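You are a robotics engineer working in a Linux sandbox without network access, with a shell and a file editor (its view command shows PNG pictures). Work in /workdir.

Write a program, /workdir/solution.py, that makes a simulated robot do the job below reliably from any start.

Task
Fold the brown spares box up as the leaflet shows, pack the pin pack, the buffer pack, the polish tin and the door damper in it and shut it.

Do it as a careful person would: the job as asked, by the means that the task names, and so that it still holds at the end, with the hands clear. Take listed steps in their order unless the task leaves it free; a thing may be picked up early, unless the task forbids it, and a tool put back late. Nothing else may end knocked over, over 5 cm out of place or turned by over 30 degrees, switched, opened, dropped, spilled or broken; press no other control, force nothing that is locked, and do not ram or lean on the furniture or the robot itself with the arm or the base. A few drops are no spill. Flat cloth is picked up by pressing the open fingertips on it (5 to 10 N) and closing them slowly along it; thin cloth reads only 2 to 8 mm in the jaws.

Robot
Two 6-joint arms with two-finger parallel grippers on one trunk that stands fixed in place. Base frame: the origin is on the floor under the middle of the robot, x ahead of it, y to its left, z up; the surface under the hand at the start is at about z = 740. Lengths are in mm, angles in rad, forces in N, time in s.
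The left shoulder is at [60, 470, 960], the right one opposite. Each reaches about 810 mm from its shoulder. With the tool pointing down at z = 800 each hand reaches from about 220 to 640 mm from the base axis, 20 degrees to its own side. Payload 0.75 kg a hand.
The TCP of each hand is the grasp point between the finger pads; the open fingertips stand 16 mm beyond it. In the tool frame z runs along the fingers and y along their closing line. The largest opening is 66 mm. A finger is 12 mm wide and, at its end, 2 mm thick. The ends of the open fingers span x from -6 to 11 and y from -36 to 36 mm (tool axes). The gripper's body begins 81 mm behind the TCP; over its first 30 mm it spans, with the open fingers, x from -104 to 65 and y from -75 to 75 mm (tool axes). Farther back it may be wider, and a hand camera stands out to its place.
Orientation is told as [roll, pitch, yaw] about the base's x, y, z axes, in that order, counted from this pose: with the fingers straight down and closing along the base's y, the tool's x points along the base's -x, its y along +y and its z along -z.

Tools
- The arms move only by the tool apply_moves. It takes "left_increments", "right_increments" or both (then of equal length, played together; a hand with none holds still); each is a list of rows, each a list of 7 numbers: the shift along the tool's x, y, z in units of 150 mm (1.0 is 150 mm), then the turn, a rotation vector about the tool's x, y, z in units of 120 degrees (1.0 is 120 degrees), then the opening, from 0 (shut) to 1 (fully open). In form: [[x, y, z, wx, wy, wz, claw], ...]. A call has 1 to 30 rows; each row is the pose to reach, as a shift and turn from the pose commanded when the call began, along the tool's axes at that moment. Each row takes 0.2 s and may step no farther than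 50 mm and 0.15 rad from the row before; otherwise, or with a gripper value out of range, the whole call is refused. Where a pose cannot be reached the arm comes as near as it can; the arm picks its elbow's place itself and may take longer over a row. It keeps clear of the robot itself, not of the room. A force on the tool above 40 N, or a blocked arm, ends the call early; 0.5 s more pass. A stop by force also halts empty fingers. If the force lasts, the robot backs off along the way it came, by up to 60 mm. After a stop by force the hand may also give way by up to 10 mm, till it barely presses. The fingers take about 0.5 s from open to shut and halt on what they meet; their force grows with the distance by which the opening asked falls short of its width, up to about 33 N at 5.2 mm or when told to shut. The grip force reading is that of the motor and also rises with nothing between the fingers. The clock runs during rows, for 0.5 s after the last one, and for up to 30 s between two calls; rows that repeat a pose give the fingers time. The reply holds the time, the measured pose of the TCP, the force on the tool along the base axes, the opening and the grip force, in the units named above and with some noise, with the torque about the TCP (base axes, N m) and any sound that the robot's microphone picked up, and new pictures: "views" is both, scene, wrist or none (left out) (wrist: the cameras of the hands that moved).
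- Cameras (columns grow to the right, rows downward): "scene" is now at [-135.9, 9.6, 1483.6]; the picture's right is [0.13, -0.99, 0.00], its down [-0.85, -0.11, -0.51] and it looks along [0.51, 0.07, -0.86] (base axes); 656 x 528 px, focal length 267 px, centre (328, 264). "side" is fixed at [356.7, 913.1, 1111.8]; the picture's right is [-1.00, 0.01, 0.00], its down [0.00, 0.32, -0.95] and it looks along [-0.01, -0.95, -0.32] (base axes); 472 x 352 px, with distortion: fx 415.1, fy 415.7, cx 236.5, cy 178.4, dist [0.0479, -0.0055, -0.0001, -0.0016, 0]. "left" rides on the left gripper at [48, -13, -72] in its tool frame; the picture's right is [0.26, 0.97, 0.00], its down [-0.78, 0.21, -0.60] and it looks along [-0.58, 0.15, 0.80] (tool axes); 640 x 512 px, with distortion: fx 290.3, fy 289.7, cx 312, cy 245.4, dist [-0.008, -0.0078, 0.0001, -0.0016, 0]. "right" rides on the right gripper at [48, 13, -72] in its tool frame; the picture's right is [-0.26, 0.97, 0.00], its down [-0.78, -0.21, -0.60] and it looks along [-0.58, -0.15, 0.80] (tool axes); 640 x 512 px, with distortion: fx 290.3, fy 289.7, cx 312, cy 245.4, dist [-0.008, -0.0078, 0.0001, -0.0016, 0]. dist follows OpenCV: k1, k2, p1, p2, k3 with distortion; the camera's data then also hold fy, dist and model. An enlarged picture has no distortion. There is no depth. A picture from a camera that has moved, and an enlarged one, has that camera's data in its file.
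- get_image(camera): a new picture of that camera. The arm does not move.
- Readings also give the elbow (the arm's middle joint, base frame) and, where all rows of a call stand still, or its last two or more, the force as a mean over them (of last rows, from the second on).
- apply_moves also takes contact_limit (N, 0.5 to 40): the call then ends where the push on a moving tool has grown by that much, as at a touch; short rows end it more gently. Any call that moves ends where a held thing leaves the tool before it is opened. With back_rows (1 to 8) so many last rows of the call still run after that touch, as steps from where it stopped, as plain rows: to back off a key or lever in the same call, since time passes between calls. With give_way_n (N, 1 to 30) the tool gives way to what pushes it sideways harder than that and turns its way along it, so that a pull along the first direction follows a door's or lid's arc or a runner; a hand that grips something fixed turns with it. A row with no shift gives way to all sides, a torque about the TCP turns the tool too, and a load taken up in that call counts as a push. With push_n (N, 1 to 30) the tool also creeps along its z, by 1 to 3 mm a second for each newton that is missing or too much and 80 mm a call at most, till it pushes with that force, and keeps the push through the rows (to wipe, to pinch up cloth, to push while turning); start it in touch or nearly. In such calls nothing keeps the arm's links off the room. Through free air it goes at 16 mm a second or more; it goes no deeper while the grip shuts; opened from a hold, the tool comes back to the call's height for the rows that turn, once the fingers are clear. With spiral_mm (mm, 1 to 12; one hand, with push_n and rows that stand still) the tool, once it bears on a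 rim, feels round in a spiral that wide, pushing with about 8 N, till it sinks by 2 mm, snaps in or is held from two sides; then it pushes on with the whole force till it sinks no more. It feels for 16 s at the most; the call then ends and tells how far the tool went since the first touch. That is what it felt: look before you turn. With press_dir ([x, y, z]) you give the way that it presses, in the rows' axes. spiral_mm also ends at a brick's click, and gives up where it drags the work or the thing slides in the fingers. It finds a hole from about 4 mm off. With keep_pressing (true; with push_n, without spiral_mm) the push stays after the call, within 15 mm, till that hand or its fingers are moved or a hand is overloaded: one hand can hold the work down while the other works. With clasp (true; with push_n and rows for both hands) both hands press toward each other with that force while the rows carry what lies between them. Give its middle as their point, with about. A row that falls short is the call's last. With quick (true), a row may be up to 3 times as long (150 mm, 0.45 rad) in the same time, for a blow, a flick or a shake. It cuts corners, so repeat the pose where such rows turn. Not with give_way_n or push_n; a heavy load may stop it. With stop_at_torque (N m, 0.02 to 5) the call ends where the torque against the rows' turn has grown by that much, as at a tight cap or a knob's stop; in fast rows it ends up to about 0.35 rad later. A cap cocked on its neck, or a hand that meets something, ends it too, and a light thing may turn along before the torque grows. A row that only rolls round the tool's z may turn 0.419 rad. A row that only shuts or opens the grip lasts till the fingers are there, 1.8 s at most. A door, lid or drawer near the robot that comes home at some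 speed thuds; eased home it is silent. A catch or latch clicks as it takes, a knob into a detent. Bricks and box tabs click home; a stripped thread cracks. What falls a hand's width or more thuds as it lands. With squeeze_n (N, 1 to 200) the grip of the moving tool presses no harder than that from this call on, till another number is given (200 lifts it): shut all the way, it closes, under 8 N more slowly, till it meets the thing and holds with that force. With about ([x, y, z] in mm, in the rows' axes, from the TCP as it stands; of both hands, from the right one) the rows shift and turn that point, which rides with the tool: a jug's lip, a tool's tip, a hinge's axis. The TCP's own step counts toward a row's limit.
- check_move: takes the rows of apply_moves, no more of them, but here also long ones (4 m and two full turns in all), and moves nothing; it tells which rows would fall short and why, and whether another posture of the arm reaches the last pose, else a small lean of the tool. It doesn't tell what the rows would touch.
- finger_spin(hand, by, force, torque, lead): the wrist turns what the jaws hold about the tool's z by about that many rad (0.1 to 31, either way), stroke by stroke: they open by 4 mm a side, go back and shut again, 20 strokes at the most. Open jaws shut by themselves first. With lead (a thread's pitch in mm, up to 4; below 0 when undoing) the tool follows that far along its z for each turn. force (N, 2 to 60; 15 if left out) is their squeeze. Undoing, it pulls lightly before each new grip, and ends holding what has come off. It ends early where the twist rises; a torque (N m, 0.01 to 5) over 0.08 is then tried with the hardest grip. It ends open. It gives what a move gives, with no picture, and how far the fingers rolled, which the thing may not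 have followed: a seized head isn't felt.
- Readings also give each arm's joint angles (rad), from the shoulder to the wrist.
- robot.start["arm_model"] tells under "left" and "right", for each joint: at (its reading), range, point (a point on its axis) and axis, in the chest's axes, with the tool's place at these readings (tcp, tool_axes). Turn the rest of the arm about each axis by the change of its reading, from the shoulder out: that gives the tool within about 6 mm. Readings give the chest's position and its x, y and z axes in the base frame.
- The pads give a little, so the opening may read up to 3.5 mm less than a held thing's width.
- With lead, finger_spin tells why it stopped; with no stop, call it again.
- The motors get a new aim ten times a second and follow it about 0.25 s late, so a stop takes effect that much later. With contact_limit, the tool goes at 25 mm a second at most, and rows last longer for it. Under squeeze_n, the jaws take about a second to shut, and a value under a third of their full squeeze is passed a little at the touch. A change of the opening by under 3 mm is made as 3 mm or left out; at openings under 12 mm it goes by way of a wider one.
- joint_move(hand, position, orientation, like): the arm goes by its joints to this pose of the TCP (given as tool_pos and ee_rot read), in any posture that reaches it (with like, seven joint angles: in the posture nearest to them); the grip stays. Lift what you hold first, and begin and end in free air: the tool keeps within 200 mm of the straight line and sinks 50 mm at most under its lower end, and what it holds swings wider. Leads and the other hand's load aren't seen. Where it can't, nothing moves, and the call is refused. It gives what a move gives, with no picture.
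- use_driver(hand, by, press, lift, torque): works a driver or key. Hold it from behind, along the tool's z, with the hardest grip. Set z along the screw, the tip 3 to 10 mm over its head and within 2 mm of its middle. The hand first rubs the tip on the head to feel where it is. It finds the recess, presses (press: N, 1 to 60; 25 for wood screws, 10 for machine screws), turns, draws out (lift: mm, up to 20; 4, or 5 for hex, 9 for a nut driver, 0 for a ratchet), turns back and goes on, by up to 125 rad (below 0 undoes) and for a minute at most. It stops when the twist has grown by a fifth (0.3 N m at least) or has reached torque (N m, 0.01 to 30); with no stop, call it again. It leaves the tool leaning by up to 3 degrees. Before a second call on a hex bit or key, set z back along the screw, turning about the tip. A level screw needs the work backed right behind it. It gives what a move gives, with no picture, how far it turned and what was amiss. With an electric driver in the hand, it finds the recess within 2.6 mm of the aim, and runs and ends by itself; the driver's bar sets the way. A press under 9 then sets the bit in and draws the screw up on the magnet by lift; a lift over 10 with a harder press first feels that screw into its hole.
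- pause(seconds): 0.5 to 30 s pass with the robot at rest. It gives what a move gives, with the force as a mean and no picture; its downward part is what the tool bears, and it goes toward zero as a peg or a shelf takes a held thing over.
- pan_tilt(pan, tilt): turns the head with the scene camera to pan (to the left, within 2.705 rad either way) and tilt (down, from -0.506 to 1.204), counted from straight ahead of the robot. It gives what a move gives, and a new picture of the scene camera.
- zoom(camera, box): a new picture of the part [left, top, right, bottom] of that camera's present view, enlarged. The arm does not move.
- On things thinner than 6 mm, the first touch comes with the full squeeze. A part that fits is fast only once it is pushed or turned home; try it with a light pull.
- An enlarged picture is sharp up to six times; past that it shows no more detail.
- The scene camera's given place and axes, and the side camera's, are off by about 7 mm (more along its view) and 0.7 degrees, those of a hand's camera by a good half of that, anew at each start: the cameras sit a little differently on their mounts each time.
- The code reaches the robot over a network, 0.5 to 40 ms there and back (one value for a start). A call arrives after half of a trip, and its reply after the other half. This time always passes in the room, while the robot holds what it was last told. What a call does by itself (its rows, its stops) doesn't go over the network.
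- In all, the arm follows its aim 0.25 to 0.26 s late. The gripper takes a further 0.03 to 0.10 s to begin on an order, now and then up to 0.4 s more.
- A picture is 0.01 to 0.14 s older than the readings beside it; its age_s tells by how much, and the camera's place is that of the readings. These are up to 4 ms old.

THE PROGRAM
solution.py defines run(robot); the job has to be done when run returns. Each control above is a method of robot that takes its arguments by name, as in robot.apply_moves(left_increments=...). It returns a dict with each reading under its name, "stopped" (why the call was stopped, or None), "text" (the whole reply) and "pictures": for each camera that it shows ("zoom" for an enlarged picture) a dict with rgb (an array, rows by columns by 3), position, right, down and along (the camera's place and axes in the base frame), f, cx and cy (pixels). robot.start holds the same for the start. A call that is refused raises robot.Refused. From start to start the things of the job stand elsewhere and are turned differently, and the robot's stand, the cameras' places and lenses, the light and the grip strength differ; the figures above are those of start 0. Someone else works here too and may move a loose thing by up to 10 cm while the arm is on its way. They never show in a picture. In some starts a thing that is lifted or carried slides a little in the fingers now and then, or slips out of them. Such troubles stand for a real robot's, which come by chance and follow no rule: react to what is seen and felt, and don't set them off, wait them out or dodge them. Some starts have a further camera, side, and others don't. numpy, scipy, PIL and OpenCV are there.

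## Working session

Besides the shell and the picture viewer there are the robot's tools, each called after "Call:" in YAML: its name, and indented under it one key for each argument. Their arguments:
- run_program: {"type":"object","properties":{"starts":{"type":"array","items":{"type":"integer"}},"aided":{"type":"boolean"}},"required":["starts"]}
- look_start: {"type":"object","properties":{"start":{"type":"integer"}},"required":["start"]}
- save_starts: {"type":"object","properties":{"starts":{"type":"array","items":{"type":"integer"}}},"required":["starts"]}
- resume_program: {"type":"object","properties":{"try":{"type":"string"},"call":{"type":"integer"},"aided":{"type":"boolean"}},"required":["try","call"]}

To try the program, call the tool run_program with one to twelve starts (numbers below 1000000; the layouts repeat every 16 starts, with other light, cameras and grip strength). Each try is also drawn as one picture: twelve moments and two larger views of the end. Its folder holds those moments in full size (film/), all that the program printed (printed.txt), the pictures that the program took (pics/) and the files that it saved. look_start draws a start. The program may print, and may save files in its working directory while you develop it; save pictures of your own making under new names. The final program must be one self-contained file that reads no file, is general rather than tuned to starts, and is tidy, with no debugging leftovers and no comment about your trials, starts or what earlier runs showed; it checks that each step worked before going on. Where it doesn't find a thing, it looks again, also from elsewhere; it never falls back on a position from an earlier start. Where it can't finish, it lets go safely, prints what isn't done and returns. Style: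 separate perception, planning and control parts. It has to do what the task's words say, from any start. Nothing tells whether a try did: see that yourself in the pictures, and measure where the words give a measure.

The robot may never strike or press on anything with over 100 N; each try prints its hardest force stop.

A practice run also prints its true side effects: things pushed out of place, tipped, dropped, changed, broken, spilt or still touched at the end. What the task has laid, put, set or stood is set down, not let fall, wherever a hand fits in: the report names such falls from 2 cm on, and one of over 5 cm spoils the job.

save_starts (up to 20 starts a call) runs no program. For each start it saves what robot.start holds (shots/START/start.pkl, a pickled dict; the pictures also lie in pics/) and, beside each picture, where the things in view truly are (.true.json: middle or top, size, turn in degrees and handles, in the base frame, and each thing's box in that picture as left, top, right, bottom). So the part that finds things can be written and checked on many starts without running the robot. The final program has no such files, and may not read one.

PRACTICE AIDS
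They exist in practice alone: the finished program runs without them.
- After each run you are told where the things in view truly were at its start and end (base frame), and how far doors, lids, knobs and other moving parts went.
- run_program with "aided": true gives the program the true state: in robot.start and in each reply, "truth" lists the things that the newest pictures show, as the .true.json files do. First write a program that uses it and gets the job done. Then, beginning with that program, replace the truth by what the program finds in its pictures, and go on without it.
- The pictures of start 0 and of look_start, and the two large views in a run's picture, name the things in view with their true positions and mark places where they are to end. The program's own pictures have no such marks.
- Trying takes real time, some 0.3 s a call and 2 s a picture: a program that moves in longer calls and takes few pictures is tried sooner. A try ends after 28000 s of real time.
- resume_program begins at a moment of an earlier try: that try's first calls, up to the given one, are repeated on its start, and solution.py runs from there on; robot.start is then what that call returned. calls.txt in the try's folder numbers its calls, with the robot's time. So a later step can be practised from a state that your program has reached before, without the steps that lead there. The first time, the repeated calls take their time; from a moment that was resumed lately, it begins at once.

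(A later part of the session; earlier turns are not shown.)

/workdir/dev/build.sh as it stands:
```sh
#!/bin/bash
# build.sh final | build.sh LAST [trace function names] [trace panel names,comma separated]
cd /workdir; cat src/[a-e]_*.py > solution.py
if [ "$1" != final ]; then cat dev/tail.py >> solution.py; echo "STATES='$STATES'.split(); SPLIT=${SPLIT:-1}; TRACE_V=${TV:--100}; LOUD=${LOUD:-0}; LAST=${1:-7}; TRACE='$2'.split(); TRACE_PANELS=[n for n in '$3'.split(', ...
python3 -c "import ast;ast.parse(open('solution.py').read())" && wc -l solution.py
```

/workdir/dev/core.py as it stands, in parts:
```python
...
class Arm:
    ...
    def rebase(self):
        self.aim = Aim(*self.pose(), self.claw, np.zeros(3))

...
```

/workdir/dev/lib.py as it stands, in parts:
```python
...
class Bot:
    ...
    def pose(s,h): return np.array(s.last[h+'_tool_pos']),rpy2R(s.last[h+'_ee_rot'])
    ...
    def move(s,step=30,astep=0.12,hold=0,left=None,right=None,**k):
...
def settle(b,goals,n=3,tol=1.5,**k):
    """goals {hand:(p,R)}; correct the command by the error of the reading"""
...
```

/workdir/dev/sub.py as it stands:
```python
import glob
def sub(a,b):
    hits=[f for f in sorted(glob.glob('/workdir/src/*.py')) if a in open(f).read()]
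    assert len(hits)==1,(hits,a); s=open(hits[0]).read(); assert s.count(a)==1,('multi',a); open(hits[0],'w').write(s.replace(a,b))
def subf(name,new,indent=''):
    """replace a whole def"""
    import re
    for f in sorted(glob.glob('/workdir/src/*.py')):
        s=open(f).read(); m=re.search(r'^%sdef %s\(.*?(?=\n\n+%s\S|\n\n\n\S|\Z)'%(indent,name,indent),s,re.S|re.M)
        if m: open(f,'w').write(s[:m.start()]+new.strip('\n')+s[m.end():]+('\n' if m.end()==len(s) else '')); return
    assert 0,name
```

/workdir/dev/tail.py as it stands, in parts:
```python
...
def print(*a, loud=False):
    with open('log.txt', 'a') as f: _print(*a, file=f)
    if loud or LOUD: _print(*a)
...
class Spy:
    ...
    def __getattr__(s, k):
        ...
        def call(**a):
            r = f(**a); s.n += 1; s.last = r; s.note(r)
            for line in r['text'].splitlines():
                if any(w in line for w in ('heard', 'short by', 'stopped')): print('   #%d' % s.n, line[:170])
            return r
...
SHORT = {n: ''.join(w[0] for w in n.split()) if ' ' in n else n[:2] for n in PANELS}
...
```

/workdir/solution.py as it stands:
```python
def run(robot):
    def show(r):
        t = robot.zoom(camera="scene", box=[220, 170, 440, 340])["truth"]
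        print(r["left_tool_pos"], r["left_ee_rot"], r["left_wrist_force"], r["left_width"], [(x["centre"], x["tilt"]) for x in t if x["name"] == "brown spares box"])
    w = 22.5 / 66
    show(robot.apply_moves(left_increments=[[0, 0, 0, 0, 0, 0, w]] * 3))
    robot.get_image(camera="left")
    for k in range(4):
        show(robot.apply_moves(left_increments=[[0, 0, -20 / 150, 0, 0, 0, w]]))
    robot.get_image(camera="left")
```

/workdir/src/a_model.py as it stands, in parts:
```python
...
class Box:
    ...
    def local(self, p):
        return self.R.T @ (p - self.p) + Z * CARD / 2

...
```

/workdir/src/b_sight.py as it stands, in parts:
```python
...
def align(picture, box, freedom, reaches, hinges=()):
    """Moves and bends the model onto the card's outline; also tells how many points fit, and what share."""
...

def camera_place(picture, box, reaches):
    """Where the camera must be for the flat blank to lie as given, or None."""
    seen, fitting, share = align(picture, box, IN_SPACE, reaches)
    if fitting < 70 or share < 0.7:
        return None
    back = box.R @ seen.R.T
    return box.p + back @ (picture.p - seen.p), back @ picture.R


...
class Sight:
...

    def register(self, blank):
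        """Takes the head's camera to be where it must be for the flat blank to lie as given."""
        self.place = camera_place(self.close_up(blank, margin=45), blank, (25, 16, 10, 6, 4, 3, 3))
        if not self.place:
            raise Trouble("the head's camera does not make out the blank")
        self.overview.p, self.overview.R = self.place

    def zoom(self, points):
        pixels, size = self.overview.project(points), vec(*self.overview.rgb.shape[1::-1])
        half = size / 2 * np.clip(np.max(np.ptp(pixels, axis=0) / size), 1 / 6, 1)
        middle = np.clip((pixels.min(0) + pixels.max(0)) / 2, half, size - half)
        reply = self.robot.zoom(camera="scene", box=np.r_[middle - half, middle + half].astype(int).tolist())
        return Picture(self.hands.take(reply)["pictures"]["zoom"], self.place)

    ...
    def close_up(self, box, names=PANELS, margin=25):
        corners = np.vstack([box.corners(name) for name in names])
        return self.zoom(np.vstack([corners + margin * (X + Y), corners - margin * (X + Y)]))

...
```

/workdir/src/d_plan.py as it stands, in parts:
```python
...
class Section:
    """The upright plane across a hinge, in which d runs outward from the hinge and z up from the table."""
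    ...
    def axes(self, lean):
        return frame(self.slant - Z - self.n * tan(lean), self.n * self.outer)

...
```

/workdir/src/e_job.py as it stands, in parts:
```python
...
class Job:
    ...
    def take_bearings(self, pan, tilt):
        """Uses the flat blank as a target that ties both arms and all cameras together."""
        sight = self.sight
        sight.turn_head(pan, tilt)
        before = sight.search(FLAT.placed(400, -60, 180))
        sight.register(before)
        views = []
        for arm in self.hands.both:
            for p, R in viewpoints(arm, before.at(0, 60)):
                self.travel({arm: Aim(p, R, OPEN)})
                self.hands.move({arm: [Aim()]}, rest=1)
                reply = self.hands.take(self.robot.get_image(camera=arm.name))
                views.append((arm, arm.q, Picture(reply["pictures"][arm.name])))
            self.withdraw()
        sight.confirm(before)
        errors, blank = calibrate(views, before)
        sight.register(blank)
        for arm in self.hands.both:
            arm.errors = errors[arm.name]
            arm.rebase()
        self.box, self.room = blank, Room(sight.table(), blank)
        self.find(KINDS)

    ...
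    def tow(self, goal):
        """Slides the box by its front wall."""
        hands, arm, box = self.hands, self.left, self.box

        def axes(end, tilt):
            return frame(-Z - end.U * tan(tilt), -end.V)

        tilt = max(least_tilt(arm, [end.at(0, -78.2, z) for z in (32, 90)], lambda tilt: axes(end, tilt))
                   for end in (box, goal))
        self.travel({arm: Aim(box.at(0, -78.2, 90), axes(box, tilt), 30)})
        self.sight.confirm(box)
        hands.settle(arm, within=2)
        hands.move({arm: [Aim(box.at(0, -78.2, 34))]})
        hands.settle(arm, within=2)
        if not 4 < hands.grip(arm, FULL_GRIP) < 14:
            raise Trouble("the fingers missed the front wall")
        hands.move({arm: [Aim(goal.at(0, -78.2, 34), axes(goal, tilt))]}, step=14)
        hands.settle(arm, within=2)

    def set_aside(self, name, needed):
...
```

```bash
cd /workdir && PYTHONPATH=dev python3 - <<'EOF'
from sub import *
sub('''        hands.move({arm: [Aim(goal.at(0, -78.2, 34), axes(goal, tilt))]}, step=14)
        hands.settle(arm, within=2)
''','''        hands.move({arm: [Aim(goal.at(0, -78.2, 34), axes(goal, tilt))]}, step=14)
        hands.move({arm: [Aim(w=44)]}, rest=2)
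''')
EOF
LOUD=1 HOOK='
import pickle
_reg = Sight.register
def reg(self, blank):
    pic = self.close_up(blank, margin=45)
    pickle.dump((SPY.last["pictures"]["zoom"], self.place, blank.p, blank.R, SPY.truth.get("brown spares box")), open("reg%d.pkl" % SPY.n, "wb"))
    seen, fitting, share = align(pic, blank, IN_SPACE, (25, 16, 10, 6, 4, 3, 3))
    print("register", SPY.n, blank.p, blank.yaw, "seen", seen.p, seen.yaw, fitting, share)
    _reg(self, blank)
Sight.register = reg
JOB.survey = lambda: (JOB.withdraw(), JOB.take_bearings(0, 0.95))
' dev/build.sh 0; sed -n 215,245p src/b_sight.py
```

```text
2234 solution.py
    spread = vec(12, 12, 1, *([0.04] * 6 + [4] * 3 + [0.007] * 3) * 2)
    x = np.zeros(len(spread))
    for reaches in ((45, 32, 22, 14, 9, 6, 4, 3), (16, 10, 6, 4, 3, 3)):
        (errors, box), measured = unpack(x), []
        for arm, q, picture in views:
            corrected = copy(picture)
            corrected.p, corrected.R = arm.camera(picture, q, errors[arm.name])
            place = camera_place(corrected, box, reaches)
            if place:
                measured.append(((arm, q, picture), box.R.T @ (place[0] - box.p), box.R.T @ place[1]))
        fit = least_squares(misfit, x, x_scale=spread, loss="soft_l1", f_scale=2)
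        x = fit.x
    counts = [sum(view[0].name == name for view, _, _ in measured) for name in ("left", "right")]
    if min(counts) < 4 or np.median(np.abs(fit.fun[len(x):])) > 1.5:
        raise Trouble("the hands' cameras do not agree on where the blank lies")
    return unpack(x)


class Room:
    """The table top: its near edge, and how far it is from each place to the rim and to what stands on it."""

    def __init__(self, picture, blank):
        rgb = PLAN.view(picture, picture.colours)
        off_card = PLAN.distance(PLAN.cover([blank.corners(name) for name in PANELS]))
        ratio = np.nan_to_num(rgb / np.nanmedian(rgb[(off_card > 12) & (off_card < 60)], 0))
        light = ratio.mean(2)
        grey = (light > 0.68) & (light < 1.24) & (np.ptp(ratio, axis=2) < 0.17 * light)
        parts = ndimage.label(ndimage.binary_opening(grey, np.ones((5, 5))))[0]
        table = np.isin(parts, parts[(off_card < 20) & (parts > 0)])
        self.edge = np.percentile([PLAN.x[column, 0].min() for column in table.T if column.sum() > 40], 20)
        table |= (off_card < 10) & (PLAN.x >= self.edge)
```

Call:
run_program:
  starts: [209]
  aided: true

```text
start 209: the program ran to its end; ended at 7 s after 7 calls; force stops 0; side effects: none; picture: runs/086_start209/film.png
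truly, at the start (base frame, mm): brown spares box middle [428.0, -180.0, 741.0], turned 144.0 degrees; pin pack middle [264.0, 53.0, 750.0], turned 93.0 degrees; brown spares box inside top [427.0, -182.0, 743.0], turned 144.0 degrees; buffer pack middle [455.0, 206.0, 749.0], turned -80.0 degrees; polish tin middle [558.0, 123.0, 749.0], turned 39.0 degrees; door damper middle [317.0, 166.0, 748.0], turned -116.0 degrees; brown spares box right side middle [330.0, -108.0, 741.0], turned to 0.0 degrees (shut 90.0, open 0.0); brown spares box back wall middle [365.0, -267.0, 741.0], turned to -0.0 degrees (shut 90.0, open 0.0); brown spares box right back ear middle [267.0, -195.0, 741.0], turned to 0.0 degrees (shut 90.0, open 0.0); brown spares box front wall middle [492.0, -94.0, 741.0], turned to -0.0 degrees (shut 90.0, open 0.0); brown spares box right front ear middle [393.0, -22.0, 741.0], turned to -0.0 degrees (shut 90.0, open 0.0); brown spares box wall top middle [509.0, -70.0, 741.0], turned to -0.0 degrees (shut 90.0, open 0.0); brown spares box left side middle [527.0, -252.0, 741.0], turned to 0.0 degrees (shut 90.0, open 0.0); brown spares box left back ear middle [464.0, -339.0, 741.0], turned to 0.0 degrees (shut 90.0, open 0.0); brown spares box lid middle [305.0, -350.0, 741.0], turned to 0.0 degrees (shut 90.0, open 0.0); brown spares box inner wall middle [525.0, -48.0, 741.0], turned to -0.0 degrees (shut 90.0, open 0.0)
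truly, at the end (base frame, mm): brown spares box middle [428.0, -180.0, 741.0], turned 144.0 degrees; pin pack middle [264.0, 53.0, 750.0], turned 93.0 degrees; brown spares box inside top [427.0, -182.0, 743.0], turned 144.0 degrees; buffer pack middle [455.0, 206.0, 749.0], turned -80.0 degrees; polish tin middle [558.0, 123.0, 749.0], turned 39.0 degrees; door damper middle [317.0, 166.0, 748.0], turned -116.0 degrees; brown spares box left lid wing middle [393.0, -418.0, 741.0], turned to 0.0 degrees (shut 90.0, open 0.0); brown spares box lid flap middle [248.0, -428.0, 741.0], turned to 0.0 degrees (shut 90.0, open 0.0); brown spares box lid middle [305.0, -350.0, 741.0], turned to 0.0 degrees (shut 90.0, open 0.0); brown spares box left back ear middle [464.0, -339.0, 741.0], turned to 0.0 degrees (shut 90.0, open 0.0); brown spares box back wall middle [365.0, -267.0, 741.0], turned to -0.0 degrees (shut 90.0, open 0.0); brown spares box right lid wing middle [213.0, -286.0, 741.0], turned to 0.0 degrees (shut 90.0, open 0.0); brown spares box right back ear middle [267.0, -195.0, 741.0], turned to 0.0 degrees (shut 90.0, open 0.0); brown spares box left side middle [527.0, -252.0, 741.0], turned to 0.0 degrees (shut 90.0, open 0.0)
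truly, parts that move: brown spares box right side turns from 90 (shut) to 0 (open) degrees: 0 at the start, 0 to 0 on the way, 0 at the end; brown spares box back wall turns from 90 (shut) to 0 (open) degrees: -0 at the start, -0 to -0 on the way, -0 at the end; brown spares box right back ear turns from 90 (shut) to 0 (open) degrees: 0 at the start, 0 to 0 on the way, 0 at the end; brown spares box front wall turns from 90 (shut) to 0 (open) degrees: -0 at the start, -0 to -0 on the way, -0 at the end; brown spares box right front ear turns from 90 (shut) to 0 (open) degrees: -0 at the start, -0 to -0 on the way, -0 at the end; brown spares box wall top turns from 90 (shut) to 0 (open) degrees: -0 at the start, -0 to -0 on the way, -0 at the end; brown spares box left side turns from 90 (shut) to 0 (open) degrees: 0 at the start, 0 to 0 on the way, 0 at the end; brown spares box left back ear turns from 90 (shut) to 0 (open) degrees: 0 at the start, 0 to 0 on the way, 0 at the end
STEP 0 find the blank and the things call 0 t 0
register 6 [ 397.4 -164.2  741.3] 143.52670944147113 seen [ 413. -165.  725.] 144.438674062368 358 0.9944444444444445
Traceback (most recent call last):
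  File "solution.py", line 2211, in run
    try: step()
         ~~~~^^
  File "<string>", line 11, in <lambda>
  File "solution.py", line 2133, in g
    try: r = f(self, *a, **k)
             ~^^^^^^^^^^^^^^^
  File "solution.py", line 1431, in take_bearings
    sight.register(before)
    ~~~~~~~~~~~~~~^^^^^^^^
  File "<string>", line 9, in reg
NameError: name '_reg' is not defined

FAILED 0 name '_reg' is not defined
```

```bash
cd /workdir && PYTHONPATH=dev python3 - <<'EOF'
from sub import *
sub('''def camera_place(picture, box, reaches):
    """Where the camera must be for the flat blank to lie as given, or None."""
    seen, fitting, share = align(picture, box, IN_SPACE, reaches)
''','''def camera_place(picture, box, guess, reaches):
    """Where the camera must be for the flat blank, which it sees near the guess, to lie as given; or None."""
    seen, fitting, share = align(picture, guess, IN_SPACE, reaches)
''')
sub('''            place = camera_place(corrected, box, reaches)''','''            place = camera_place(corrected, box, box, reaches)''')
sub('''    def register(self, blank):
        """Takes the head's camera to be where it must be for the flat blank to lie as given."""
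        self.place = camera_place(self.close_up(blank, margin=45), blank, (25, 16, 10, 6, 4, 3, 3))
''','''    def register(self, blank, seen):
        """Takes the head's camera to be where it must be for the flat blank to lie as given rather than as seen."""
        self.place = camera_place(self.close_up(seen, margin=45), blank, seen, (25, 16, 10, 6, 4, 3, 3))
''')
sub("sight.register(before)","sight.register(before, before)")
sub("sight.register(blank)","sight.register(blank, before)")
sub('''    for reaches in ((45, 32, 22, 14, 9, 6, 4, 3), (16, 10, 6, 4, 3, 3)):
''','''    for reaches in ((45, 32, 22, 14, 9, 6, 4, 3), (32, 22, 14, 9, 6, 4, 3), (16, 10, 6, 4, 3, 3)):
''')
EOF
for s in 200 201 202 203 204 205 206 207 208 210 211; do echo $s $(grep -m1 edge runs/081_start$s/log.txt); done
LOUD=1 HOOK='
import pickle
def cal(views, blank, f=calibrate):
    pickle.dump(([(a.name, q, p) for a, q, p in views][0:0], blank.p, blank.R), open("cal.pkl", "wb"))
    g = globals(); ls = g["least_squares"]; cp = g["camera_place"]; got = []
    def cp2(*a):
        r = cp(*a); got.append("x" if r else "."); return r
    def ls2(*a, **k):
        r = ls(*a, **k); print("  pass", "".join(got), r.x[:3], "med %.2f" % np.median(np.abs(r.fun[27:]))); got.clear(); return r
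    g["camera_place"], g["least_squares"] = cp2, ls2
    try: e, b = f(views, blank)
    finally: g["camera_place"], g["least_squares"] = cp, ls
    print("  before", blank.p, "after", b.p, "truth", SPY.truth["brown spares box"]["centre"], "L", e["left"][:6] * 1000, "R", e["right"][:6] * 1000)
    return e, b
globals()["calibrate"] = cal
' dev/build.sh 0
```

```text
200 edge 290.0 depth [858, 858, 774, 790] (428,-201,183)
201 edge 230.0 depth [858, 566, 566, 566] (328,-213,175)
202 edge 242.0 depth [858, 698, 662, 626] (447,-101,158)
203 edge 234.0 depth [670, 626, 642, 742] (363,9,178)
204 edge 222.0 depth [858, 858, 550, 582] (310,-126,211)
205 edge 230.0 depth [858, 858, 614, 654] (436,-200,197)
206 edge 238.0 depth [858, 558, 598, 634] (277,-220,171)
207 edge 234.0 depth [858, 858, 590, 602] (400,-226,185)
208 edge 238.0 depth [858, 722, 698, 690] (423,-43,208)
210 edge 230.0 depth [858, 638, 630, 622] (349,-139,154)
211 edge 238.0 depth [858, 710, 714, 722] (433,-248,161)
2238 solution.py
```

Call:
run_program:
  starts: [209]
  aided: true

```text
start 209: the program ran to its end; ended at 122 s after 69 calls; force stops 0; side effects: none; picture: runs/087_start209/film.png
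truly, at the start (base frame, mm): brown spares box middle [428.0, -180.0, 741.0], turned 144.0 degrees; pin pack middle [264.0, 53.0, 750.0], turned 93.0 degrees; brown spares box inside top [427.0, -182.0, 743.0], turned 144.0 degrees; buffer pack middle [455.0, 206.0, 749.0], turned -80.0 degrees; polish tin middle [558.0, 123.0, 749.0], turned 39.0 degrees; door damper middle [317.0, 166.0, 748.0], turned -116.0 degrees; brown spares box right side middle [330.0, -108.0, 741.0], turned to 0.0 degrees (shut 90.0, open 0.0); brown spares box back wall middle [365.0, -267.0, 741.0], turned to -0.0 degrees (shut 90.0, open 0.0); brown spares box right back ear middle [267.0, -195.0, 741.0], turned to 0.0 degrees (shut 90.0, open 0.0); brown spares box front wall middle [492.0, -94.0, 741.0], turned to -0.0 degrees (shut 90.0, open 0.0); brown spares box right front ear middle [393.0, -22.0, 741.0], turned to -0.0 degrees (shut 90.0, open 0.0); brown spares box wall top middle [509.0, -70.0, 741.0], turned to -0.0 degrees (shut 90.0, open 0.0); brown spares box left side middle [527.0, -252.0, 741.0], turned to 0.0 degrees (shut 90.0, open 0.0); brown spares box left back ear middle [464.0, -339.0, 741.0], turned to 0.0 degrees (shut 90.0, open 0.0); brown spares box lid middle [305.0, -350.0, 741.0], turned to 0.0 degrees (shut 90.0, open 0.0); brown spares box inner wall middle [525.0, -48.0, 741.0], turned to -0.0 degrees (shut 90.0, open 0.0)
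truly, at the end (base frame, mm): brown spares box middle [428.0, -180.0, 741.0], turned 144.0 degrees; pin pack middle [264.0, 53.0, 750.0], turned 93.0 degrees; brown spares box inside top [427.0, -182.0, 743.0], turned 144.0 degrees; buffer pack middle [455.0, 206.0, 749.0], turned -80.0 degrees; polish tin middle [558.0, 123.0, 749.0], turned 39.0 degrees; door damper middle [317.0, 166.0, 748.0], turned -116.0 degrees; brown spares box left lid wing middle [393.0, -418.0, 741.0], turned to 0.0 degrees (shut 90.0, open 0.0); brown spares box lid flap middle [248.0, -428.0, 741.0], turned to 0.0 degrees (shut 90.0, open 0.0); brown spares box lid middle [305.0, -350.0, 741.0], turned to 0.0 degrees (shut 90.0, open 0.0); brown spares box left back ear middle [464.0, -339.0, 741.0], turned to 0.0 degrees (shut 90.0, open 0.0); brown spares box back wall middle [365.0, -267.0, 741.0], turned to -0.0 degrees (shut 90.0, open 0.0); brown spares box right lid wing middle [213.0, -286.0, 741.0], turned to 0.0 degrees (shut 90.0, open 0.0); brown spares box right back ear middle [267.0, -195.0, 741.0], turned to 0.0 degrees (shut 90.0, open 0.0); brown spares box left side middle [527.0, -252.0, 741.0], turned to 0.0 degrees (shut 90.0, open 0.0)
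truly, parts that move: brown spares box right side turns from 90 (shut) to 0 (open) degrees: 0 at the start, 0 to 0 on the way, 0 at the end; brown spares box back wall turns from 90 (shut) to 0 (open) degrees: -0 at the start, -0 to -0 on the way, -0 at the end; brown spares box right back ear turns from 90 (shut) to 0 (open) degrees: 0 at the start, 0 to 0 on the way, 0 at the end; brown spares box front wall turns from 90 (shut) to 0 (open) degrees: -0 at the start, -0 to -0 on the way, -0 at the end; brown spares box right front ear turns from 90 (shut) to 0 (open) degrees: -0 at the start, -0 to -0 on the way, -0 at the end; brown spares box wall top turns from 90 (shut) to 0 (open) degrees: -0 at the start, -0 to -0 on the way, -0 at the end; brown spares box left side turns from 90 (shut) to 0 (open) degrees: 0 at the start, 0 to 0 on the way, 0 at the end; brown spares box left back ear turns from 90 (shut) to 0 (open) degrees: 0 at the start, 0 to 0 on the way, 0 at the end
STEP 0 find the blank and the things call 0 t 0
  pass xxxxxx...xxxx..x [ 40.6 -20.1   0.1] med 0.44
  pass xxxxxxxxxxxxxxxx [ 39.7 -20.1   0. ] med 0.46
  pass xxxxxxxxxxxxxxxx [ 39.7 -20.1   0. ] med 0.47
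  before [ 396.8 -163.8  741.3] after [ 436.6 -183.9  741.4] truth [428.0, -180.0, 741.0] L [-26.7   2.4 -12.1  84.7 -18.1  29.6] R [ -4.9  -1.4   6.3  -4.  -40.9 -33.6]
   edge 238.0 depth [858, 858, 666, 638] (436,-183,144) err(8,-3,-0)
END call 65 t 121  |
```

View /workdir/runs/081_start210/film.png

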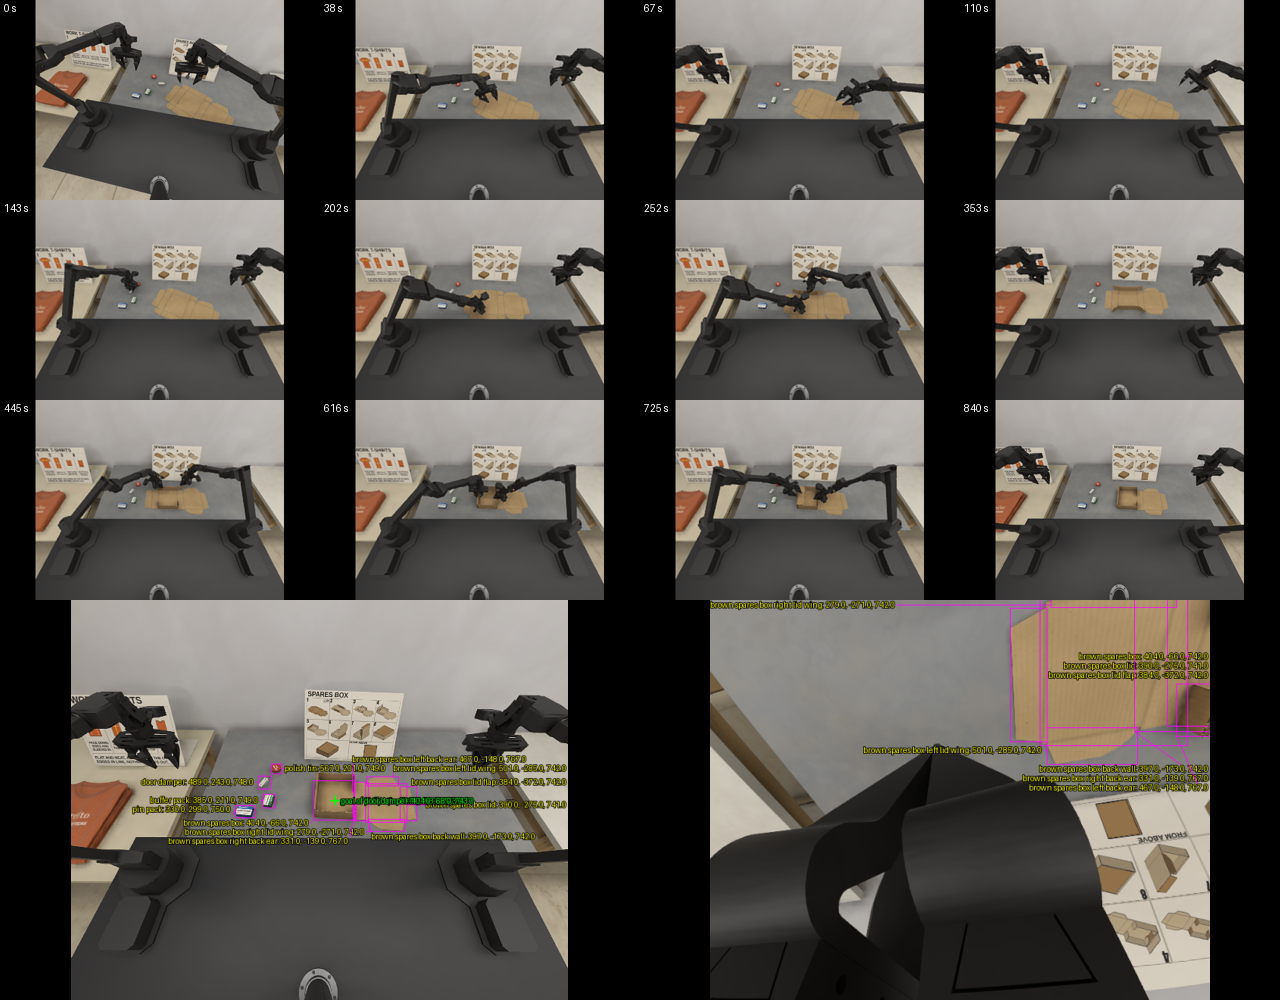

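```bash
cd /workdir; sed -n 331,362p runs/081_start210/calls.txt | tr '\n' ';'; LOUD=1 SPLIT=0 TV=-80 HOOK='JOB.persist = lambda done, action, *c, **k: Job.persist(JOB, done, action, *c, tries=1)
_pl = Hands.play
def pl(self, *a, f=_pl, **k):
    f(self, *a, **k)
    if sys._getframe(1).f_code.co_name == "settle": print("    settle", JOB.box.local(self.left.pose()[0]), JOB.box.R.T @ self.left.force)
Hands.play = pl' dev/build.sh 3 "bend_wall_top roll_inner_wall ease_tabs_in roll_front_wall" "front wall,wall top,inner wall,near side,far side,near front ear,far front ear"
```

```text
331 576.7 s pause;332 576.8 s zoom;333 581.6 s apply_moves;334 581.7 s zoom;335 582.9 s apply_moves;336 584.7 s apply_moves;337 585.8 s apply_moves;338 588.7 s apply_moves;339 590.0 s apply_moves;340 593.8 s apply_moves;341 596.9 s apply_moves;342 598.8 s apply_moves;343 600.0 s apply_moves;344 601.1 s apply_moves;345 602.5 s apply_moves;346 603.8 s apply_moves;347 605.1 s apply_moves;348 606.5 s apply_moves;349 607.2 s apply_moves;350 608.5 s apply_moves;351 609.2 s apply_moves;352 610.0 s apply_moves;353 611.9 s apply_moves;354 614.1 s apply_moves;355 616.2 s apply_moves;356 618.4 s apply_moves;357 620.5 s apply_moves;358 621.7 s apply_moves;359 623.9 s apply_moves;360 624.8 s apply_moves;361 626.2 s apply_moves;362 628.1 s apply_moves;2228 solution.py
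```

Call:
resume_program:
  try: "081_start210"
  call: 331
  aided: true

```text
start 210: the program ran to its end; ended at 641 s after 59 calls; force stops 0; side effects: none; picture: runs/088_start210/film.png
truly, at the start (base frame, mm): brown spares box middle [350.0, -142.0, 741.0], turned 154.0 degrees; pin pack middle [330.0, 299.0, 750.0], turned -95.0 degrees; brown spares box inside top [349.0, -143.0, 743.0], turned 154.0 degrees; buffer pack middle [385.0, 211.0, 749.0], turned 172.0 degrees; polish tin middle [567.0, 201.0, 749.0], turned -142.0 degrees; door damper middle [501.0, 111.0, 748.0], turned -82.0 degrees; brown spares box right side middle [240.0, -88.0, 741.0], turned to 0.0 degrees (shut 90.0, open 0.0); brown spares box right front ear middle [288.0, 9.0, 741.0], turned to -0.0 degrees (shut 90.0, open 0.0); brown spares box front wall middle [397.0, -45.0, 741.0], turned to -0.0 degrees (shut 90.0, open 0.0); brown spares box wall top middle [410.0, -19.0, 741.0], turned to -0.0 degrees (shut 90.0, open 0.0); brown spares box inner wall middle [422.0, 6.0, 741.0], turned to -0.0 degrees (shut 90.0, open 0.0); brown spares box right back ear middle [193.0, -184.0, 741.0], turned to 0.0 degrees (shut 90.0, open 0.0); brown spares box back wall middle [302.0, -238.0, 741.0], turned to -0.0 degrees (shut 90.0, open 0.0); brown spares box left side middle [459.0, -196.0, 741.0], turned to 0.0 degrees (shut 90.0, open 0.0); brown spares box left front ear middle [507.0, -99.0, 741.0], turned to -0.0 degrees (shut 90.0, open 0.0); brown spares box right lid wing middle [155.0, -283.0, 741.0], turned to 0.0 degrees (shut 90.0, open 0.0)
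truly, at the end (base frame, mm): brown spares box middle [411.0, -65.0, 742.0], turned 178.0 degrees; pin pack middle [330.0, 299.0, 750.0], turned -95.0 degrees; brown spares box inside top [411.0, -66.0, 743.0], turned 178.0 degrees; buffer pack middle [385.0, 211.0, 749.0], turned 172.0 degrees; polish tin middle [567.0, 201.0, 749.0], turned -142.0 degrees; door damper middle [489.0, 243.0, 748.0], turned -28.0 degrees; brown spares box lid flap middle [401.0, -371.0, 742.0], turned to 0.0 degrees (shut 90.0, open 0.0); brown spares box right lid wing middle [292.0, -273.0, 742.0], turned to 0.1 degrees (shut 90.0, open 0.0); brown spares box lid middle [404.0, -274.0, 741.0], turned to 0.0 degrees (shut 90.0, open 0.0); brown spares box left lid wing middle [516.0, -281.0, 742.0], turned to 0.1 degrees (shut 90.0, open 0.0); brown spares box back wall middle [408.0, -172.0, 741.0], turned to -0.0 degrees (shut 90.0, open 0.0); brown spares box right back ear middle [341.0, -139.0, 767.0], turned to 92.4 degrees (shut 90.0, open 0.0); brown spares box left back ear middle [476.0, -144.0, 767.0], turned to 91.5 degrees (shut 90.0, open 0.0)
truly, parts that move: brown spares box right side turns from 90 (shut) to 0 (open) degrees: 0 at the start, 0 to 158.2 on the way, 90.1 at the end; brown spares box right front ear turns from 90 (shut) to 0 (open) degrees: -0 at the start, -69.9 to 150.3 on the way, 89.6 at the end; brown spares box front wall turns from 90 (shut) to 0 (open) degrees: -0 at the start, -0 to 90.5 on the way, 89.5 at the end; brown spares box wall top turns from 90 (shut) to 0 (open) degrees: -0 at the start, -0.1 to 98.3 on the way, 84.6 at the end; brown spares box inner wall turns from 90 (shut) to 0 (open) degrees: -0 at the start, -1.5 to 109.3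 on the way, 94.6 at the end; brown spares box right back ear turns from 90 (shut) to 0 (open) degrees: 0 at the start, -69.9 to 158.6 on the way, 92.4 at the end; brown spares box back wall turns from 90 (shut) to 0 (open) degrees: -0 at the start, -0.5 to 0.3 on the way, -0 at the end; brown spares box left side turns from 90 (shut) to 0 (open) degrees: 0 at the start, 0 to 150.9 on the way, 89.9 at the end
STEP 3 roll the front wall in call 331 t 577
   mark 332
  #341 bend_wall:1819 FW 39 top 9 IW 1 ns 90 fs 88 nfe 87 ffe 86 | l(0 -191 46) F(0 0 0) w30 | 410 -65 178
  #343 bend_wall:1821 FW 87 top 12 IW 3 ns 90 fs 87 nfe 89 ffe 89 | l(3 -109 82) F(5 -5 0) w60 | 410 -65 178
  #345 bend_wall:1823 FW 90 top 36 IW 12 ns 90 fs 87 nfe 90 ffe 90 | l(2 -76 69) F(3 -7 1) w56 | 410 -65 178
  #347 roll_inne:1839 FW 90 top 57 IW 12 ns 90 fs 88 nfe 90 ffe 90 | l(2 -64 54) F(0 0 3) w53 | 410 -65 178
  #349 roll_inne:1839 FW 90 top 79 IW 12 ns 90 fs 89 nfe 90 ffe 90 | l(3 -64 42) F(2 -3 3) w54 | 410 -65 178
  #351 roll_inne:1839 FW 90 top 97 IW 13 ns 90 fs 90 nfe 90 ffe 90 | l(3 -67 30) F(4 -6 5) w54 | 410 -65 178
  #353 roll_inne:1839 FW 90 top 98 IW 31 ns 90 fs 90 nfe 90 ffe 90 | l(3 -70 21) F(4 -4 5) w48 | 410 -65 178
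  #355 roll_inne:1839 FW 90 top 98 IW 48 ns 90 fs 90 nfe 90 ffe 90 | l(3 -74 13) F(5 -3 4) w42 | 410 -65 178
  #357 roll_inne:1839 FW 90 top 98 IW 58 ns 90 fs 90 nfe 90 ffe 90 | l(2 -76 9) F(5 -5 4) w36 | 410 -65 178
  #359 roll_inne:1839 FW 90 top 98 IW 60 ns 90 fs 90 nfe 90 ffe 90 | l(0 -74 6) F(6 -5 3) w33 | 410 -65 178
  #361 roll_inne:1844 FW 89 top 96 IW 64 ns 90 fs 90 nfe 90 ffe 90 | l(1 -73 6) F(-5 10 0) w24 | 410 -65 178
  #363 roll_inne:1844 FW 89 top 81 IW 86 ns 90 fs 90 nfe 90 ffe 90 | l(0 -77 7) F(-5 9 0) w19 | 410 -64 178
  #365 roll_inne:1844 FW 90 top 71 IW 109 ns 90 fs 90 nfe 90 ffe 90 | l(0 -81 6) F(9 -10 6) w8 | 411 -65 178
   #366 heard: click, click
  #367 ease_tabs:1853 FW 90 top 80 IW 100 ns 90 fs 90 nfe 90 ffe 90 | l(0 -80 0) F(-5 3 15) w9 | 411 -65 178
  #370 roll_fron:1809 FW 90 top 80 IW 99 ns 90 fs 90 nfe 90 ffe 90 | l(0 -81 0) F(0 0 0) w66 | 411 -65 178
  #372 roll_fron:1810 FW 90 top 80 IW 99 ns 90 fs 90 nfe 90 ffe 90 | l(2 -79 11) F(0 -1 -2) w66 | 411 -65 178
   #381 see (410,-63,178) err(0,1,0) nbe 92 fbe 92
   truth nbe 92 fbe 92 | pol(-147,-268,9) pin(92,-359,9) buf(34,-273,8) doo(-68,-308,8)
END call 386 t 641 nbe 92 fbe 92 | pol(-147,-268,9) pin(92,-359,9) buf(34,-273,8) doo(-68,-308,8)
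```

```bash
cd /workdir; LOUD=1 SPLIT=0 TV=-80 STATES="210_576.7" HOOK='
def show(tag):
    JOB.sight.zoom([JOB.box.at(0, -80, 30)]); t = SPY.truth["brown spares box"]
    print(tag, *["%s %.0f" % (SHORT[n], SPY.fresh[n]["now"]) for n in PANELS if n in SPY.fresh], t["centre"], t["yaw"], t["tilt"], JOB.box.p, [(JOB.box.local(a.pose()[0]), JOB.box.R.T @ a.force, a.width) for a in JOB.hands.both])
show("now"); JOB.robot.get_image(camera="left"); JOB.robot.get_image(camera="right"); 1/0
' dev/build.sh 3
```

```text
2228 solution.py
```

Call:
resume_program:
  try: "081_start210"
  call: 348
  aided: true

```text
start 210: the program crashed; ended at 607 s after 3 calls; force stops 0; side effects: spares box is still touched; spares box inner is still touched; picture: runs/089_start210/film.png
truly, at the start (base frame, mm): brown spares box middle [350.0, -142.0, 741.0], turned 154.0 degrees; pin pack middle [330.0, 299.0, 750.0], turned -95.0 degrees; brown spares box inside top [349.0, -143.0, 743.0], turned 154.0 degrees; buffer pack middle [385.0, 211.0, 749.0], turned 172.0 degrees; polish tin middle [567.0, 201.0, 749.0], turned -142.0 degrees; door damper middle [501.0, 111.0, 748.0], turned -82.0 degrees; brown spares box right side middle [240.0, -88.0, 741.0], turned to 0.0 degrees (shut 90.0, open 0.0); brown spares box right front ear middle [288.0, 9.0, 741.0], turned to -0.0 degrees (shut 90.0, open 0.0); brown spares box front wall middle [397.0, -45.0, 741.0], turned to -0.0 degrees (shut 90.0, open 0.0); brown spares box wall top middle [410.0, -19.0, 741.0], turned to -0.0 degrees (shut 90.0, open 0.0); brown spares box inner wall middle [422.0, 6.0, 741.0], turned to -0.0 degrees (shut 90.0, open 0.0); brown spares box right back ear middle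 [193.0, -184.0, 741.0], turned to 0.0 degrees (shut 90.0, open 0.0); brown spares box back wall middle [302.0, -238.0, 741.0], turned to -0.0 degrees (shut 90.0, open 0.0); brown spares box left side middle [459.0, -196.0, 741.0], turned to 0.0 degrees (shut 90.0, open 0.0); brown spares box left front ear middle [507.0, -99.0, 741.0], turned to -0.0 degrees (shut 90.0, open 0.0); brown spares box right lid wing middle [155.0, -283.0, 741.0], turned to 0.0 degrees (shut 90.0, open 0.0)
truly, at the end (base frame, mm): brown spares box middle [409.0, -65.0, 741.0], turned 178.0 degrees; pin pack middle [330.0, 299.0, 750.0], turned -95.0 degrees; brown spares box inside top [409.0, -66.0, 743.0], turned 178.0 degrees; buffer pack middle [385.0, 211.0, 749.0], turned 172.0 degrees; polish tin middle [567.0, 201.0, 749.0], turned -142.0 degrees; door damper middle [489.0, 243.0, 748.0], turned -28.0 degrees; brown spares box inner wall middle [411.0, 1.0, 768.0], turned to 61.1 degrees (shut 90.0, open 0.0); brown spares box front wall middle [412.0, 17.0, 767.0], turned to 89.4 degrees (shut 90.0, open 0.0); brown spares box wall top middle [412.0, 14.0, 792.0], turned to 97.2 degrees (shut 90.0, open 0.0); brown spares box back wall middle [406.0, -172.0, 742.0], turned to 0.0 degrees (shut 90.0, open 0.0); brown spares box left front ear middle [479.0, 12.0, 767.0], turned to 89.6 degrees (shut 90.0, open 0.0); brown spares box right front ear middle [345.0, 16.0, 767.0], turned to 89.6 degrees (shut 90.0, open 0.0); brown spares box left back ear middle [475.0, -144.0, 767.0], turned to 91.5 degrees (shut 90.0, open 0.0); brown spares box right back ear middle [339.0, -139.0, 767.0], turned to 92.4 degrees (shut 90.0, open 0.0); brown spares box left side middle [506.0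, -67.0, 767.0], turned to 90.0 degrees (shut 90.0, open 0.0); brown spares box right side middle [313.0, -62.0, 767.0], turned to 90.0 degrees (shut 90.0, open 0.0)
truly, parts that move: brown spares box right side turns from 90 (shut) to 0 (open) degrees: 0 at the start, 0 to 90 on the way, 90 at the end; brown spares box right front ear turns from 90 (shut) to 0 (open) degrees: -0 at the start, -0 to 90.1 on the way, 89.6 at the end; brown spares box front wall turns from 90 (shut) to 0 (open) degrees: -0 at the start, -0 to 90.5 on the way, 89.4 at the end; brown spares box wall top turns from 90 (shut) to 0 (open) degrees: -0 at the start, -0 to 97.8 on the way, 97.2 at the end; brown spares box inner wall turns from 90 (shut) to 0 (open) degrees: -0 at the start, -0 to 61.1 on the way, 61.1 at the end; brown spares box right back ear turns from 90 (shut) to 0 (open) degrees: 0 at the start, 0 to 92.4 on the way, 92.4 at the end; brown spares box back wall turns from 90 (shut) to 0 (open) degrees: -0 at the start, -0 to -0 on the way, 0 at the end; brown spares box left side turns from 90 (shut) to 0 (open) degrees: 0 at the start, 0 to 90 on the way, 90 at the end
now FW 89 top 97 IW 61 BW 0 ns 90 nfe 90 nbe 92 fs 90 ffe 90 fbe 92 [409.0, -65.0, 741.0] 178.0 0 [407.8 -65.4 741.4] [(array([  0.8, -75.7,   5. ]), array([ 6.7, -6.1,  2.6]), 33.8), (array([-2.6, 49.2,  8. ]), array([ 1.1,  1. , 18.7]), 0.0)]
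Traceback (most recent call last):
  File "solution.py", line 2207, in run
    STEP = first; START = int(os.getcwd().split('start')[-1]); exec(HOOK, globals(), locals())
                                                               ~~~~^^^^^^^^^^^^^^^^^^^^^^^^^^^
  File "<string>", line 5, in <module>
ZeroDivisionError: division by zero
```

```bash
cd /workdir; LOUD=1 SPLIT=0 TV=-80 STATES="210_576.7" HOOK='
JOB.sight.zoom([JOB.box.at(0, -80, 30)]); t = SPY.truth["brown spares box"]
print(*["%s %.0f" % (SHORT[n], SPY.fresh[n]["now"]) for n in PANELS if n in SPY.fresh], t["centre"], t["yaw"], t["tilt"], JOB.box.p)
for a in JOB.hands.both: print(JOB.box.local(a.pose()[0]), JOB.box.R.T @ a.force, a.width, a.pose()[1][:, 2])
print(SPY.start["text"][:420])
JOB.robot.get_image(camera="left"); JOB.robot.get_image(camera="right"); JOB.steps = lambda: []
globals()["_all"] = lambda job: ""
' dev/build.sh 7
```

```text
2230 solution.py
```

Call:
resume_program:
  try: "081_start210"
  call: 356
  aided: true

```text
start 210: the program crashed; ended at 619 s after 3 calls; force stops 0; side effects: spares box is still touched; spares box front is still touched; spares box inner is still touched; picture: runs/090_start210/film.png
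truly, at the start (base frame, mm): brown spares box middle [350.0, -142.0, 741.0], turned 154.0 degrees; pin pack middle [330.0, 299.0, 750.0], turned -95.0 degrees; brown spares box inside top [349.0, -143.0, 743.0], turned 154.0 degrees; buffer pack middle [385.0, 211.0, 749.0], turned 172.0 degrees; polish tin middle [567.0, 201.0, 749.0], turned -142.0 degrees; door damper middle [501.0, 111.0, 748.0], turned -82.0 degrees; brown spares box right side middle [240.0, -88.0, 741.0], turned to 0.0 degrees (shut 90.0, open 0.0); brown spares box right front ear middle [288.0, 9.0, 741.0], turned to -0.0 degrees (shut 90.0, open 0.0); brown spares box front wall middle [397.0, -45.0, 741.0], turned to -0.0 degrees (shut 90.0, open 0.0); brown spares box wall top middle [410.0, -19.0, 741.0], turned to -0.0 degrees (shut 90.0, open 0.0); brown spares box inner wall middle [422.0, 6.0, 741.0], turned to -0.0 degrees (shut 90.0, open 0.0); brown spares box right back ear middle [193.0, -184.0, 741.0], turned to 0.0 degrees (shut 90.0, open 0.0); brown spares box back wall middle [302.0, -238.0, 741.0], turned to -0.0 degrees (shut 90.0, open 0.0); brown spares box left side middle [459.0, -196.0, 741.0], turned to 0.0 degrees (shut 90.0, open 0.0); brown spares box left front ear middle [507.0, -99.0, 741.0], turned to -0.0 degrees (shut 90.0, open 0.0); brown spares box right lid wing middle [155.0, -283.0, 741.0], turned to 0.0 degrees (shut 90.0, open 0.0)
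truly, at the end (base frame, mm): brown spares box middle [409.0, -64.0, 741.0], turned 178.0 degrees; pin pack middle [330.0, 299.0, 750.0], turned -95.0 degrees; brown spares box inside top [409.0, -66.0, 743.0], turned 178.0 degrees; buffer pack middle [385.0, 211.0, 749.0], turned 172.0 degrees; door damper middle [489.0, 243.0, 748.0], turned -28.0 degrees; brown spares box inner wall middle [411.0, 3.0, 769.0], turned to 70.2 degrees (shut 90.0, open 0.0); brown spares box front wall middle [412.0, 18.0, 767.0], turned to 88.8 degrees (shut 90.0, open 0.0); brown spares box wall top middle [412.0, 15.0, 792.0], turned to 91.5 degrees (shut 90.0, open 0.0); brown spares box back wall middle [406.0, -171.0, 742.0], turned to 0.0 degrees (shut 90.0, open 0.0); brown spares box left back ear middle [475.0, -144.0, 767.0], turned to 91.5 degrees (shut 90.0, open 0.0); brown spares box right back ear middle [339.0, -139.0, 767.0], turned to 92.4 degrees (shut 90.0, open 0.0); brown spares box left side middle [506.0, -67.0, 767.0], turned to 90.0 degrees (shut 90.0, open 0.0); brown spares box right side middle [313.0, -61.0, 767.0], turned to 90.0 degrees (shut 90.0, open 0.0); brown spares box lid middle [403.0, -273.0, 742.0], turned to -0.0 degrees (shut 90.0, open 0.0); brown spares box left lid wing middle [515.0, -280.0, 742.0], turned to 0.1 degrees (shut 90.0, open 0.0); brown spares box right lid wing middle [291.0, -273.0, 742.0], turned to 0.1 degrees (shut 90.0, open 0.0)
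truly, parts that move: brown spares box right side turns from 90 (shut) to 0 (open) degrees: 0 at the start, 0 to 90 on the way, 90 at the end; brown spares box right front ear turns from 90 (shut) to 0 (open) degrees: -0 at the start, -0 to -0 on the way, -0 at the end; brown spares box front wall turns from 90 (shut) to 0 (open) degrees: -0 at the start, -0 to 89.4 on the way, 88.8 at the end; brown spares box wall top turns from 90 (shut) to 0 (open) degrees: -0 at the start, -0 to 97.2 on the way, 91.5 at the end; brown spares box inner wall turns from 90 (shut) to 0 (open) degrees: -0 at the start, -0 to 70.2 on the way, 70.2 at the end; brown spares box right back ear turns from 90 (shut) to 0 (open) degrees: 0 at the start, 0 to 92.4 on the way, 92.4 at the end; brown spares box back wall turns from 90 (shut) to 0 (open) degrees: -0 at the start, -0 to -0 on the way, 0 at the end; brown spares box left side turns from 90 (shut) to 0 (open) degrees: 0 at the start, 0 to 90 on the way, 90 at the end
FW 89 top 92 IW 70 BW 0 li -0 ns 90 nbe 92 fs 90 fbe 92 fwg 0 [409.0, -64.0, 741.0] 178.0 0 [407.8 -65.4 741.4]
[ -1.9 -76.   12. ] [-3.6 10.5 11.8] 21.2 [ 0. -0. -1.]
[-2.7 49.5  7.3] [-0.2  1.  16.6] 0.0 [ 0.   0.7 -0.7]
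time: 618.4
left_tool_pos: [412.0, 3.8, 771.5]
left_ee_rot: [-0.019, -0.035, -0.01]
left_wrist_force: [3.3, -10.6, 11.8]
left_mean force: [3.36, -10.79, 12.79]
left_moment: [-0.47, 0.21, 0.06]
left_width: 21.2
left_grip_force: 23.0
left_joint angles: [0.929, 1.049, 0.0, 0.817, -0.016, 1.241, 0.923]
left_elbow: [233.1, 237.9, 1058.0]
right_tool_pos: [412.9, -127.8, 761.8]
right_ee_rot: [0.002, -0.752, 1.505]
right_wri
Traceback (most recent call last):
  File "solution.py", line 2220, in run
    print('END call', SPY.n, 't %.0f' % SPY.last['time'], _all(job), loud=True)
                                        ~~~~~~~~^^^^^^^^
KeyError: 'time'
```

```bash
cd /workdir; grep -n "class Section" -A42 src/d_plan.py; sed -i "s/s.n += 1; s.last = r; s.note(r)/s.n += 1; s.last = {**s.last, **r}; s.note(r)/" dev/tail.py; grep -h "left the tool" runs/0[67]*/log.txt runs/081*/log.txt | grep TROUBLE | sed 's/.*@//' | sort | uniq -c
```

```text
284:class Section:
285-    """The upright plane across a hinge, in which d runs outward from the hinge and z up from the table."""
286-
287-    def __init__(self, origin, outward, closing):
288-        self.origin, self.n = origin, outward
289-        self.outer = np.sign(outward @ closing)
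290-        self.slant = ZERO
291-
292-    def axes(self, lean):
293-        return frame(self.slant - Z - self.n * tan(lean), self.n * self.outer)
294-
295-    def slanted(self, arm, d, lean):
296-        """Slants the tool along the hinge: a little to leave the other hand room, and as far as it takes to reach d."""
297-        along = cross(Z, self.n)
298-        along *= np.sign(along @ (self.origin - arm.shoulder))
299-        self.slant = along * tan(least_tilt(arm, [self.origin + self.n * d],
300-                                            lambda tilt: frame(along * tan(tilt) - Z - self.n * tan(lean),
301-                                                               self.n * self.outer), 8))
302-        return self
303-
304-    def aim(self, d, z, lean, w=OPEN, push=(0, 0), finger=1):
305-        """Puts the outer finger (1), the inner one (-1) or the point between them (0) at d and z."""
306-        R = self.axes(lean)
307-        p = self.origin + self.n * d + Z * z - R[:, 1] * self.outer * finger * w / 2
308-        return Aim(p, R, w, self.n * push[0] + Z * push[1])
309-
310-    def place(self, p):
311-        return vec((p - self.origin) @ self.n, p[2] - self.origin[2])
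312-
313-    def outer_finger(self, arm):
314-        p, R = arm.pose()
315-        return self.place(p + R[:, 1] * self.outer * arm.width / 2)
      1  carry:1404 _crease:1878
      1  carry:1416
      1  carry:1440
      2  carry:1441
      3  convey:1602 _crease:2200
      2  roll_front_wall:1805 roll_inner_wall:1839 _crease:2200
```

```bash
cd /workdir && cat > dev/exp_pinch.sh <<'EOF'
#!/bin/bash
LOUD=1 STATES="210_576.7" HOOK='
hands, arm, box = JOB.hands, JOB.left, JOB.box
cut = Section(box.at(0, -81.5), -box.V, Y)
for a in hands.both: a.sent = a.q; a.claw = 0; a.rebase()
def show(tag, SPY=SPY, JOB=JOB):
    JOB.sight.zoom([JOB.box.at(0, -80, 30)]); t = SPY.truth["brown spares box"]; a = JOB.left
    print(tag, *["%s %.0f" % (SHORT[n], SPY.fresh[n]["now"]) for n in ("front wall", "wall top", "inner wall") if n in SPY.fresh], t["centre"], t["tilt"], JOB.box.local(a.pose()[0]), JOB.box.R.T @ a.force, a.width, SPY.last["left_grip_force"])
'"$1"'
JOB.steps = lambda: []
globals()["_all"] = lambda job: ""
' dev/build.sh 7
EOF
chmod +x dev/exp_pinch.sh; dev/exp_pinch.sh '
hands.move({arm: [Aim(w=34)]}, rest=3); show("open")
arm.sent = arm.q; arm.rebase()
hands.move({arm: [cut.aim(-24, 6, 0, 32, (4, 0), -1)]}, step=4, rest=1); show("aim")
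for squeeze, pull in ((15, 0), (22, 0), (200, 0), (200, 8), (200, 14)):
    hands.move({arm: [cut.aim(-4, 6, 0, 0, (pull, 0))]}, rest=6, squeeze_n=squeeze); show("%d %d" % (squeeze, pull))
    if arm.width < 11: break
'
```

```text
2240 solution.py
```

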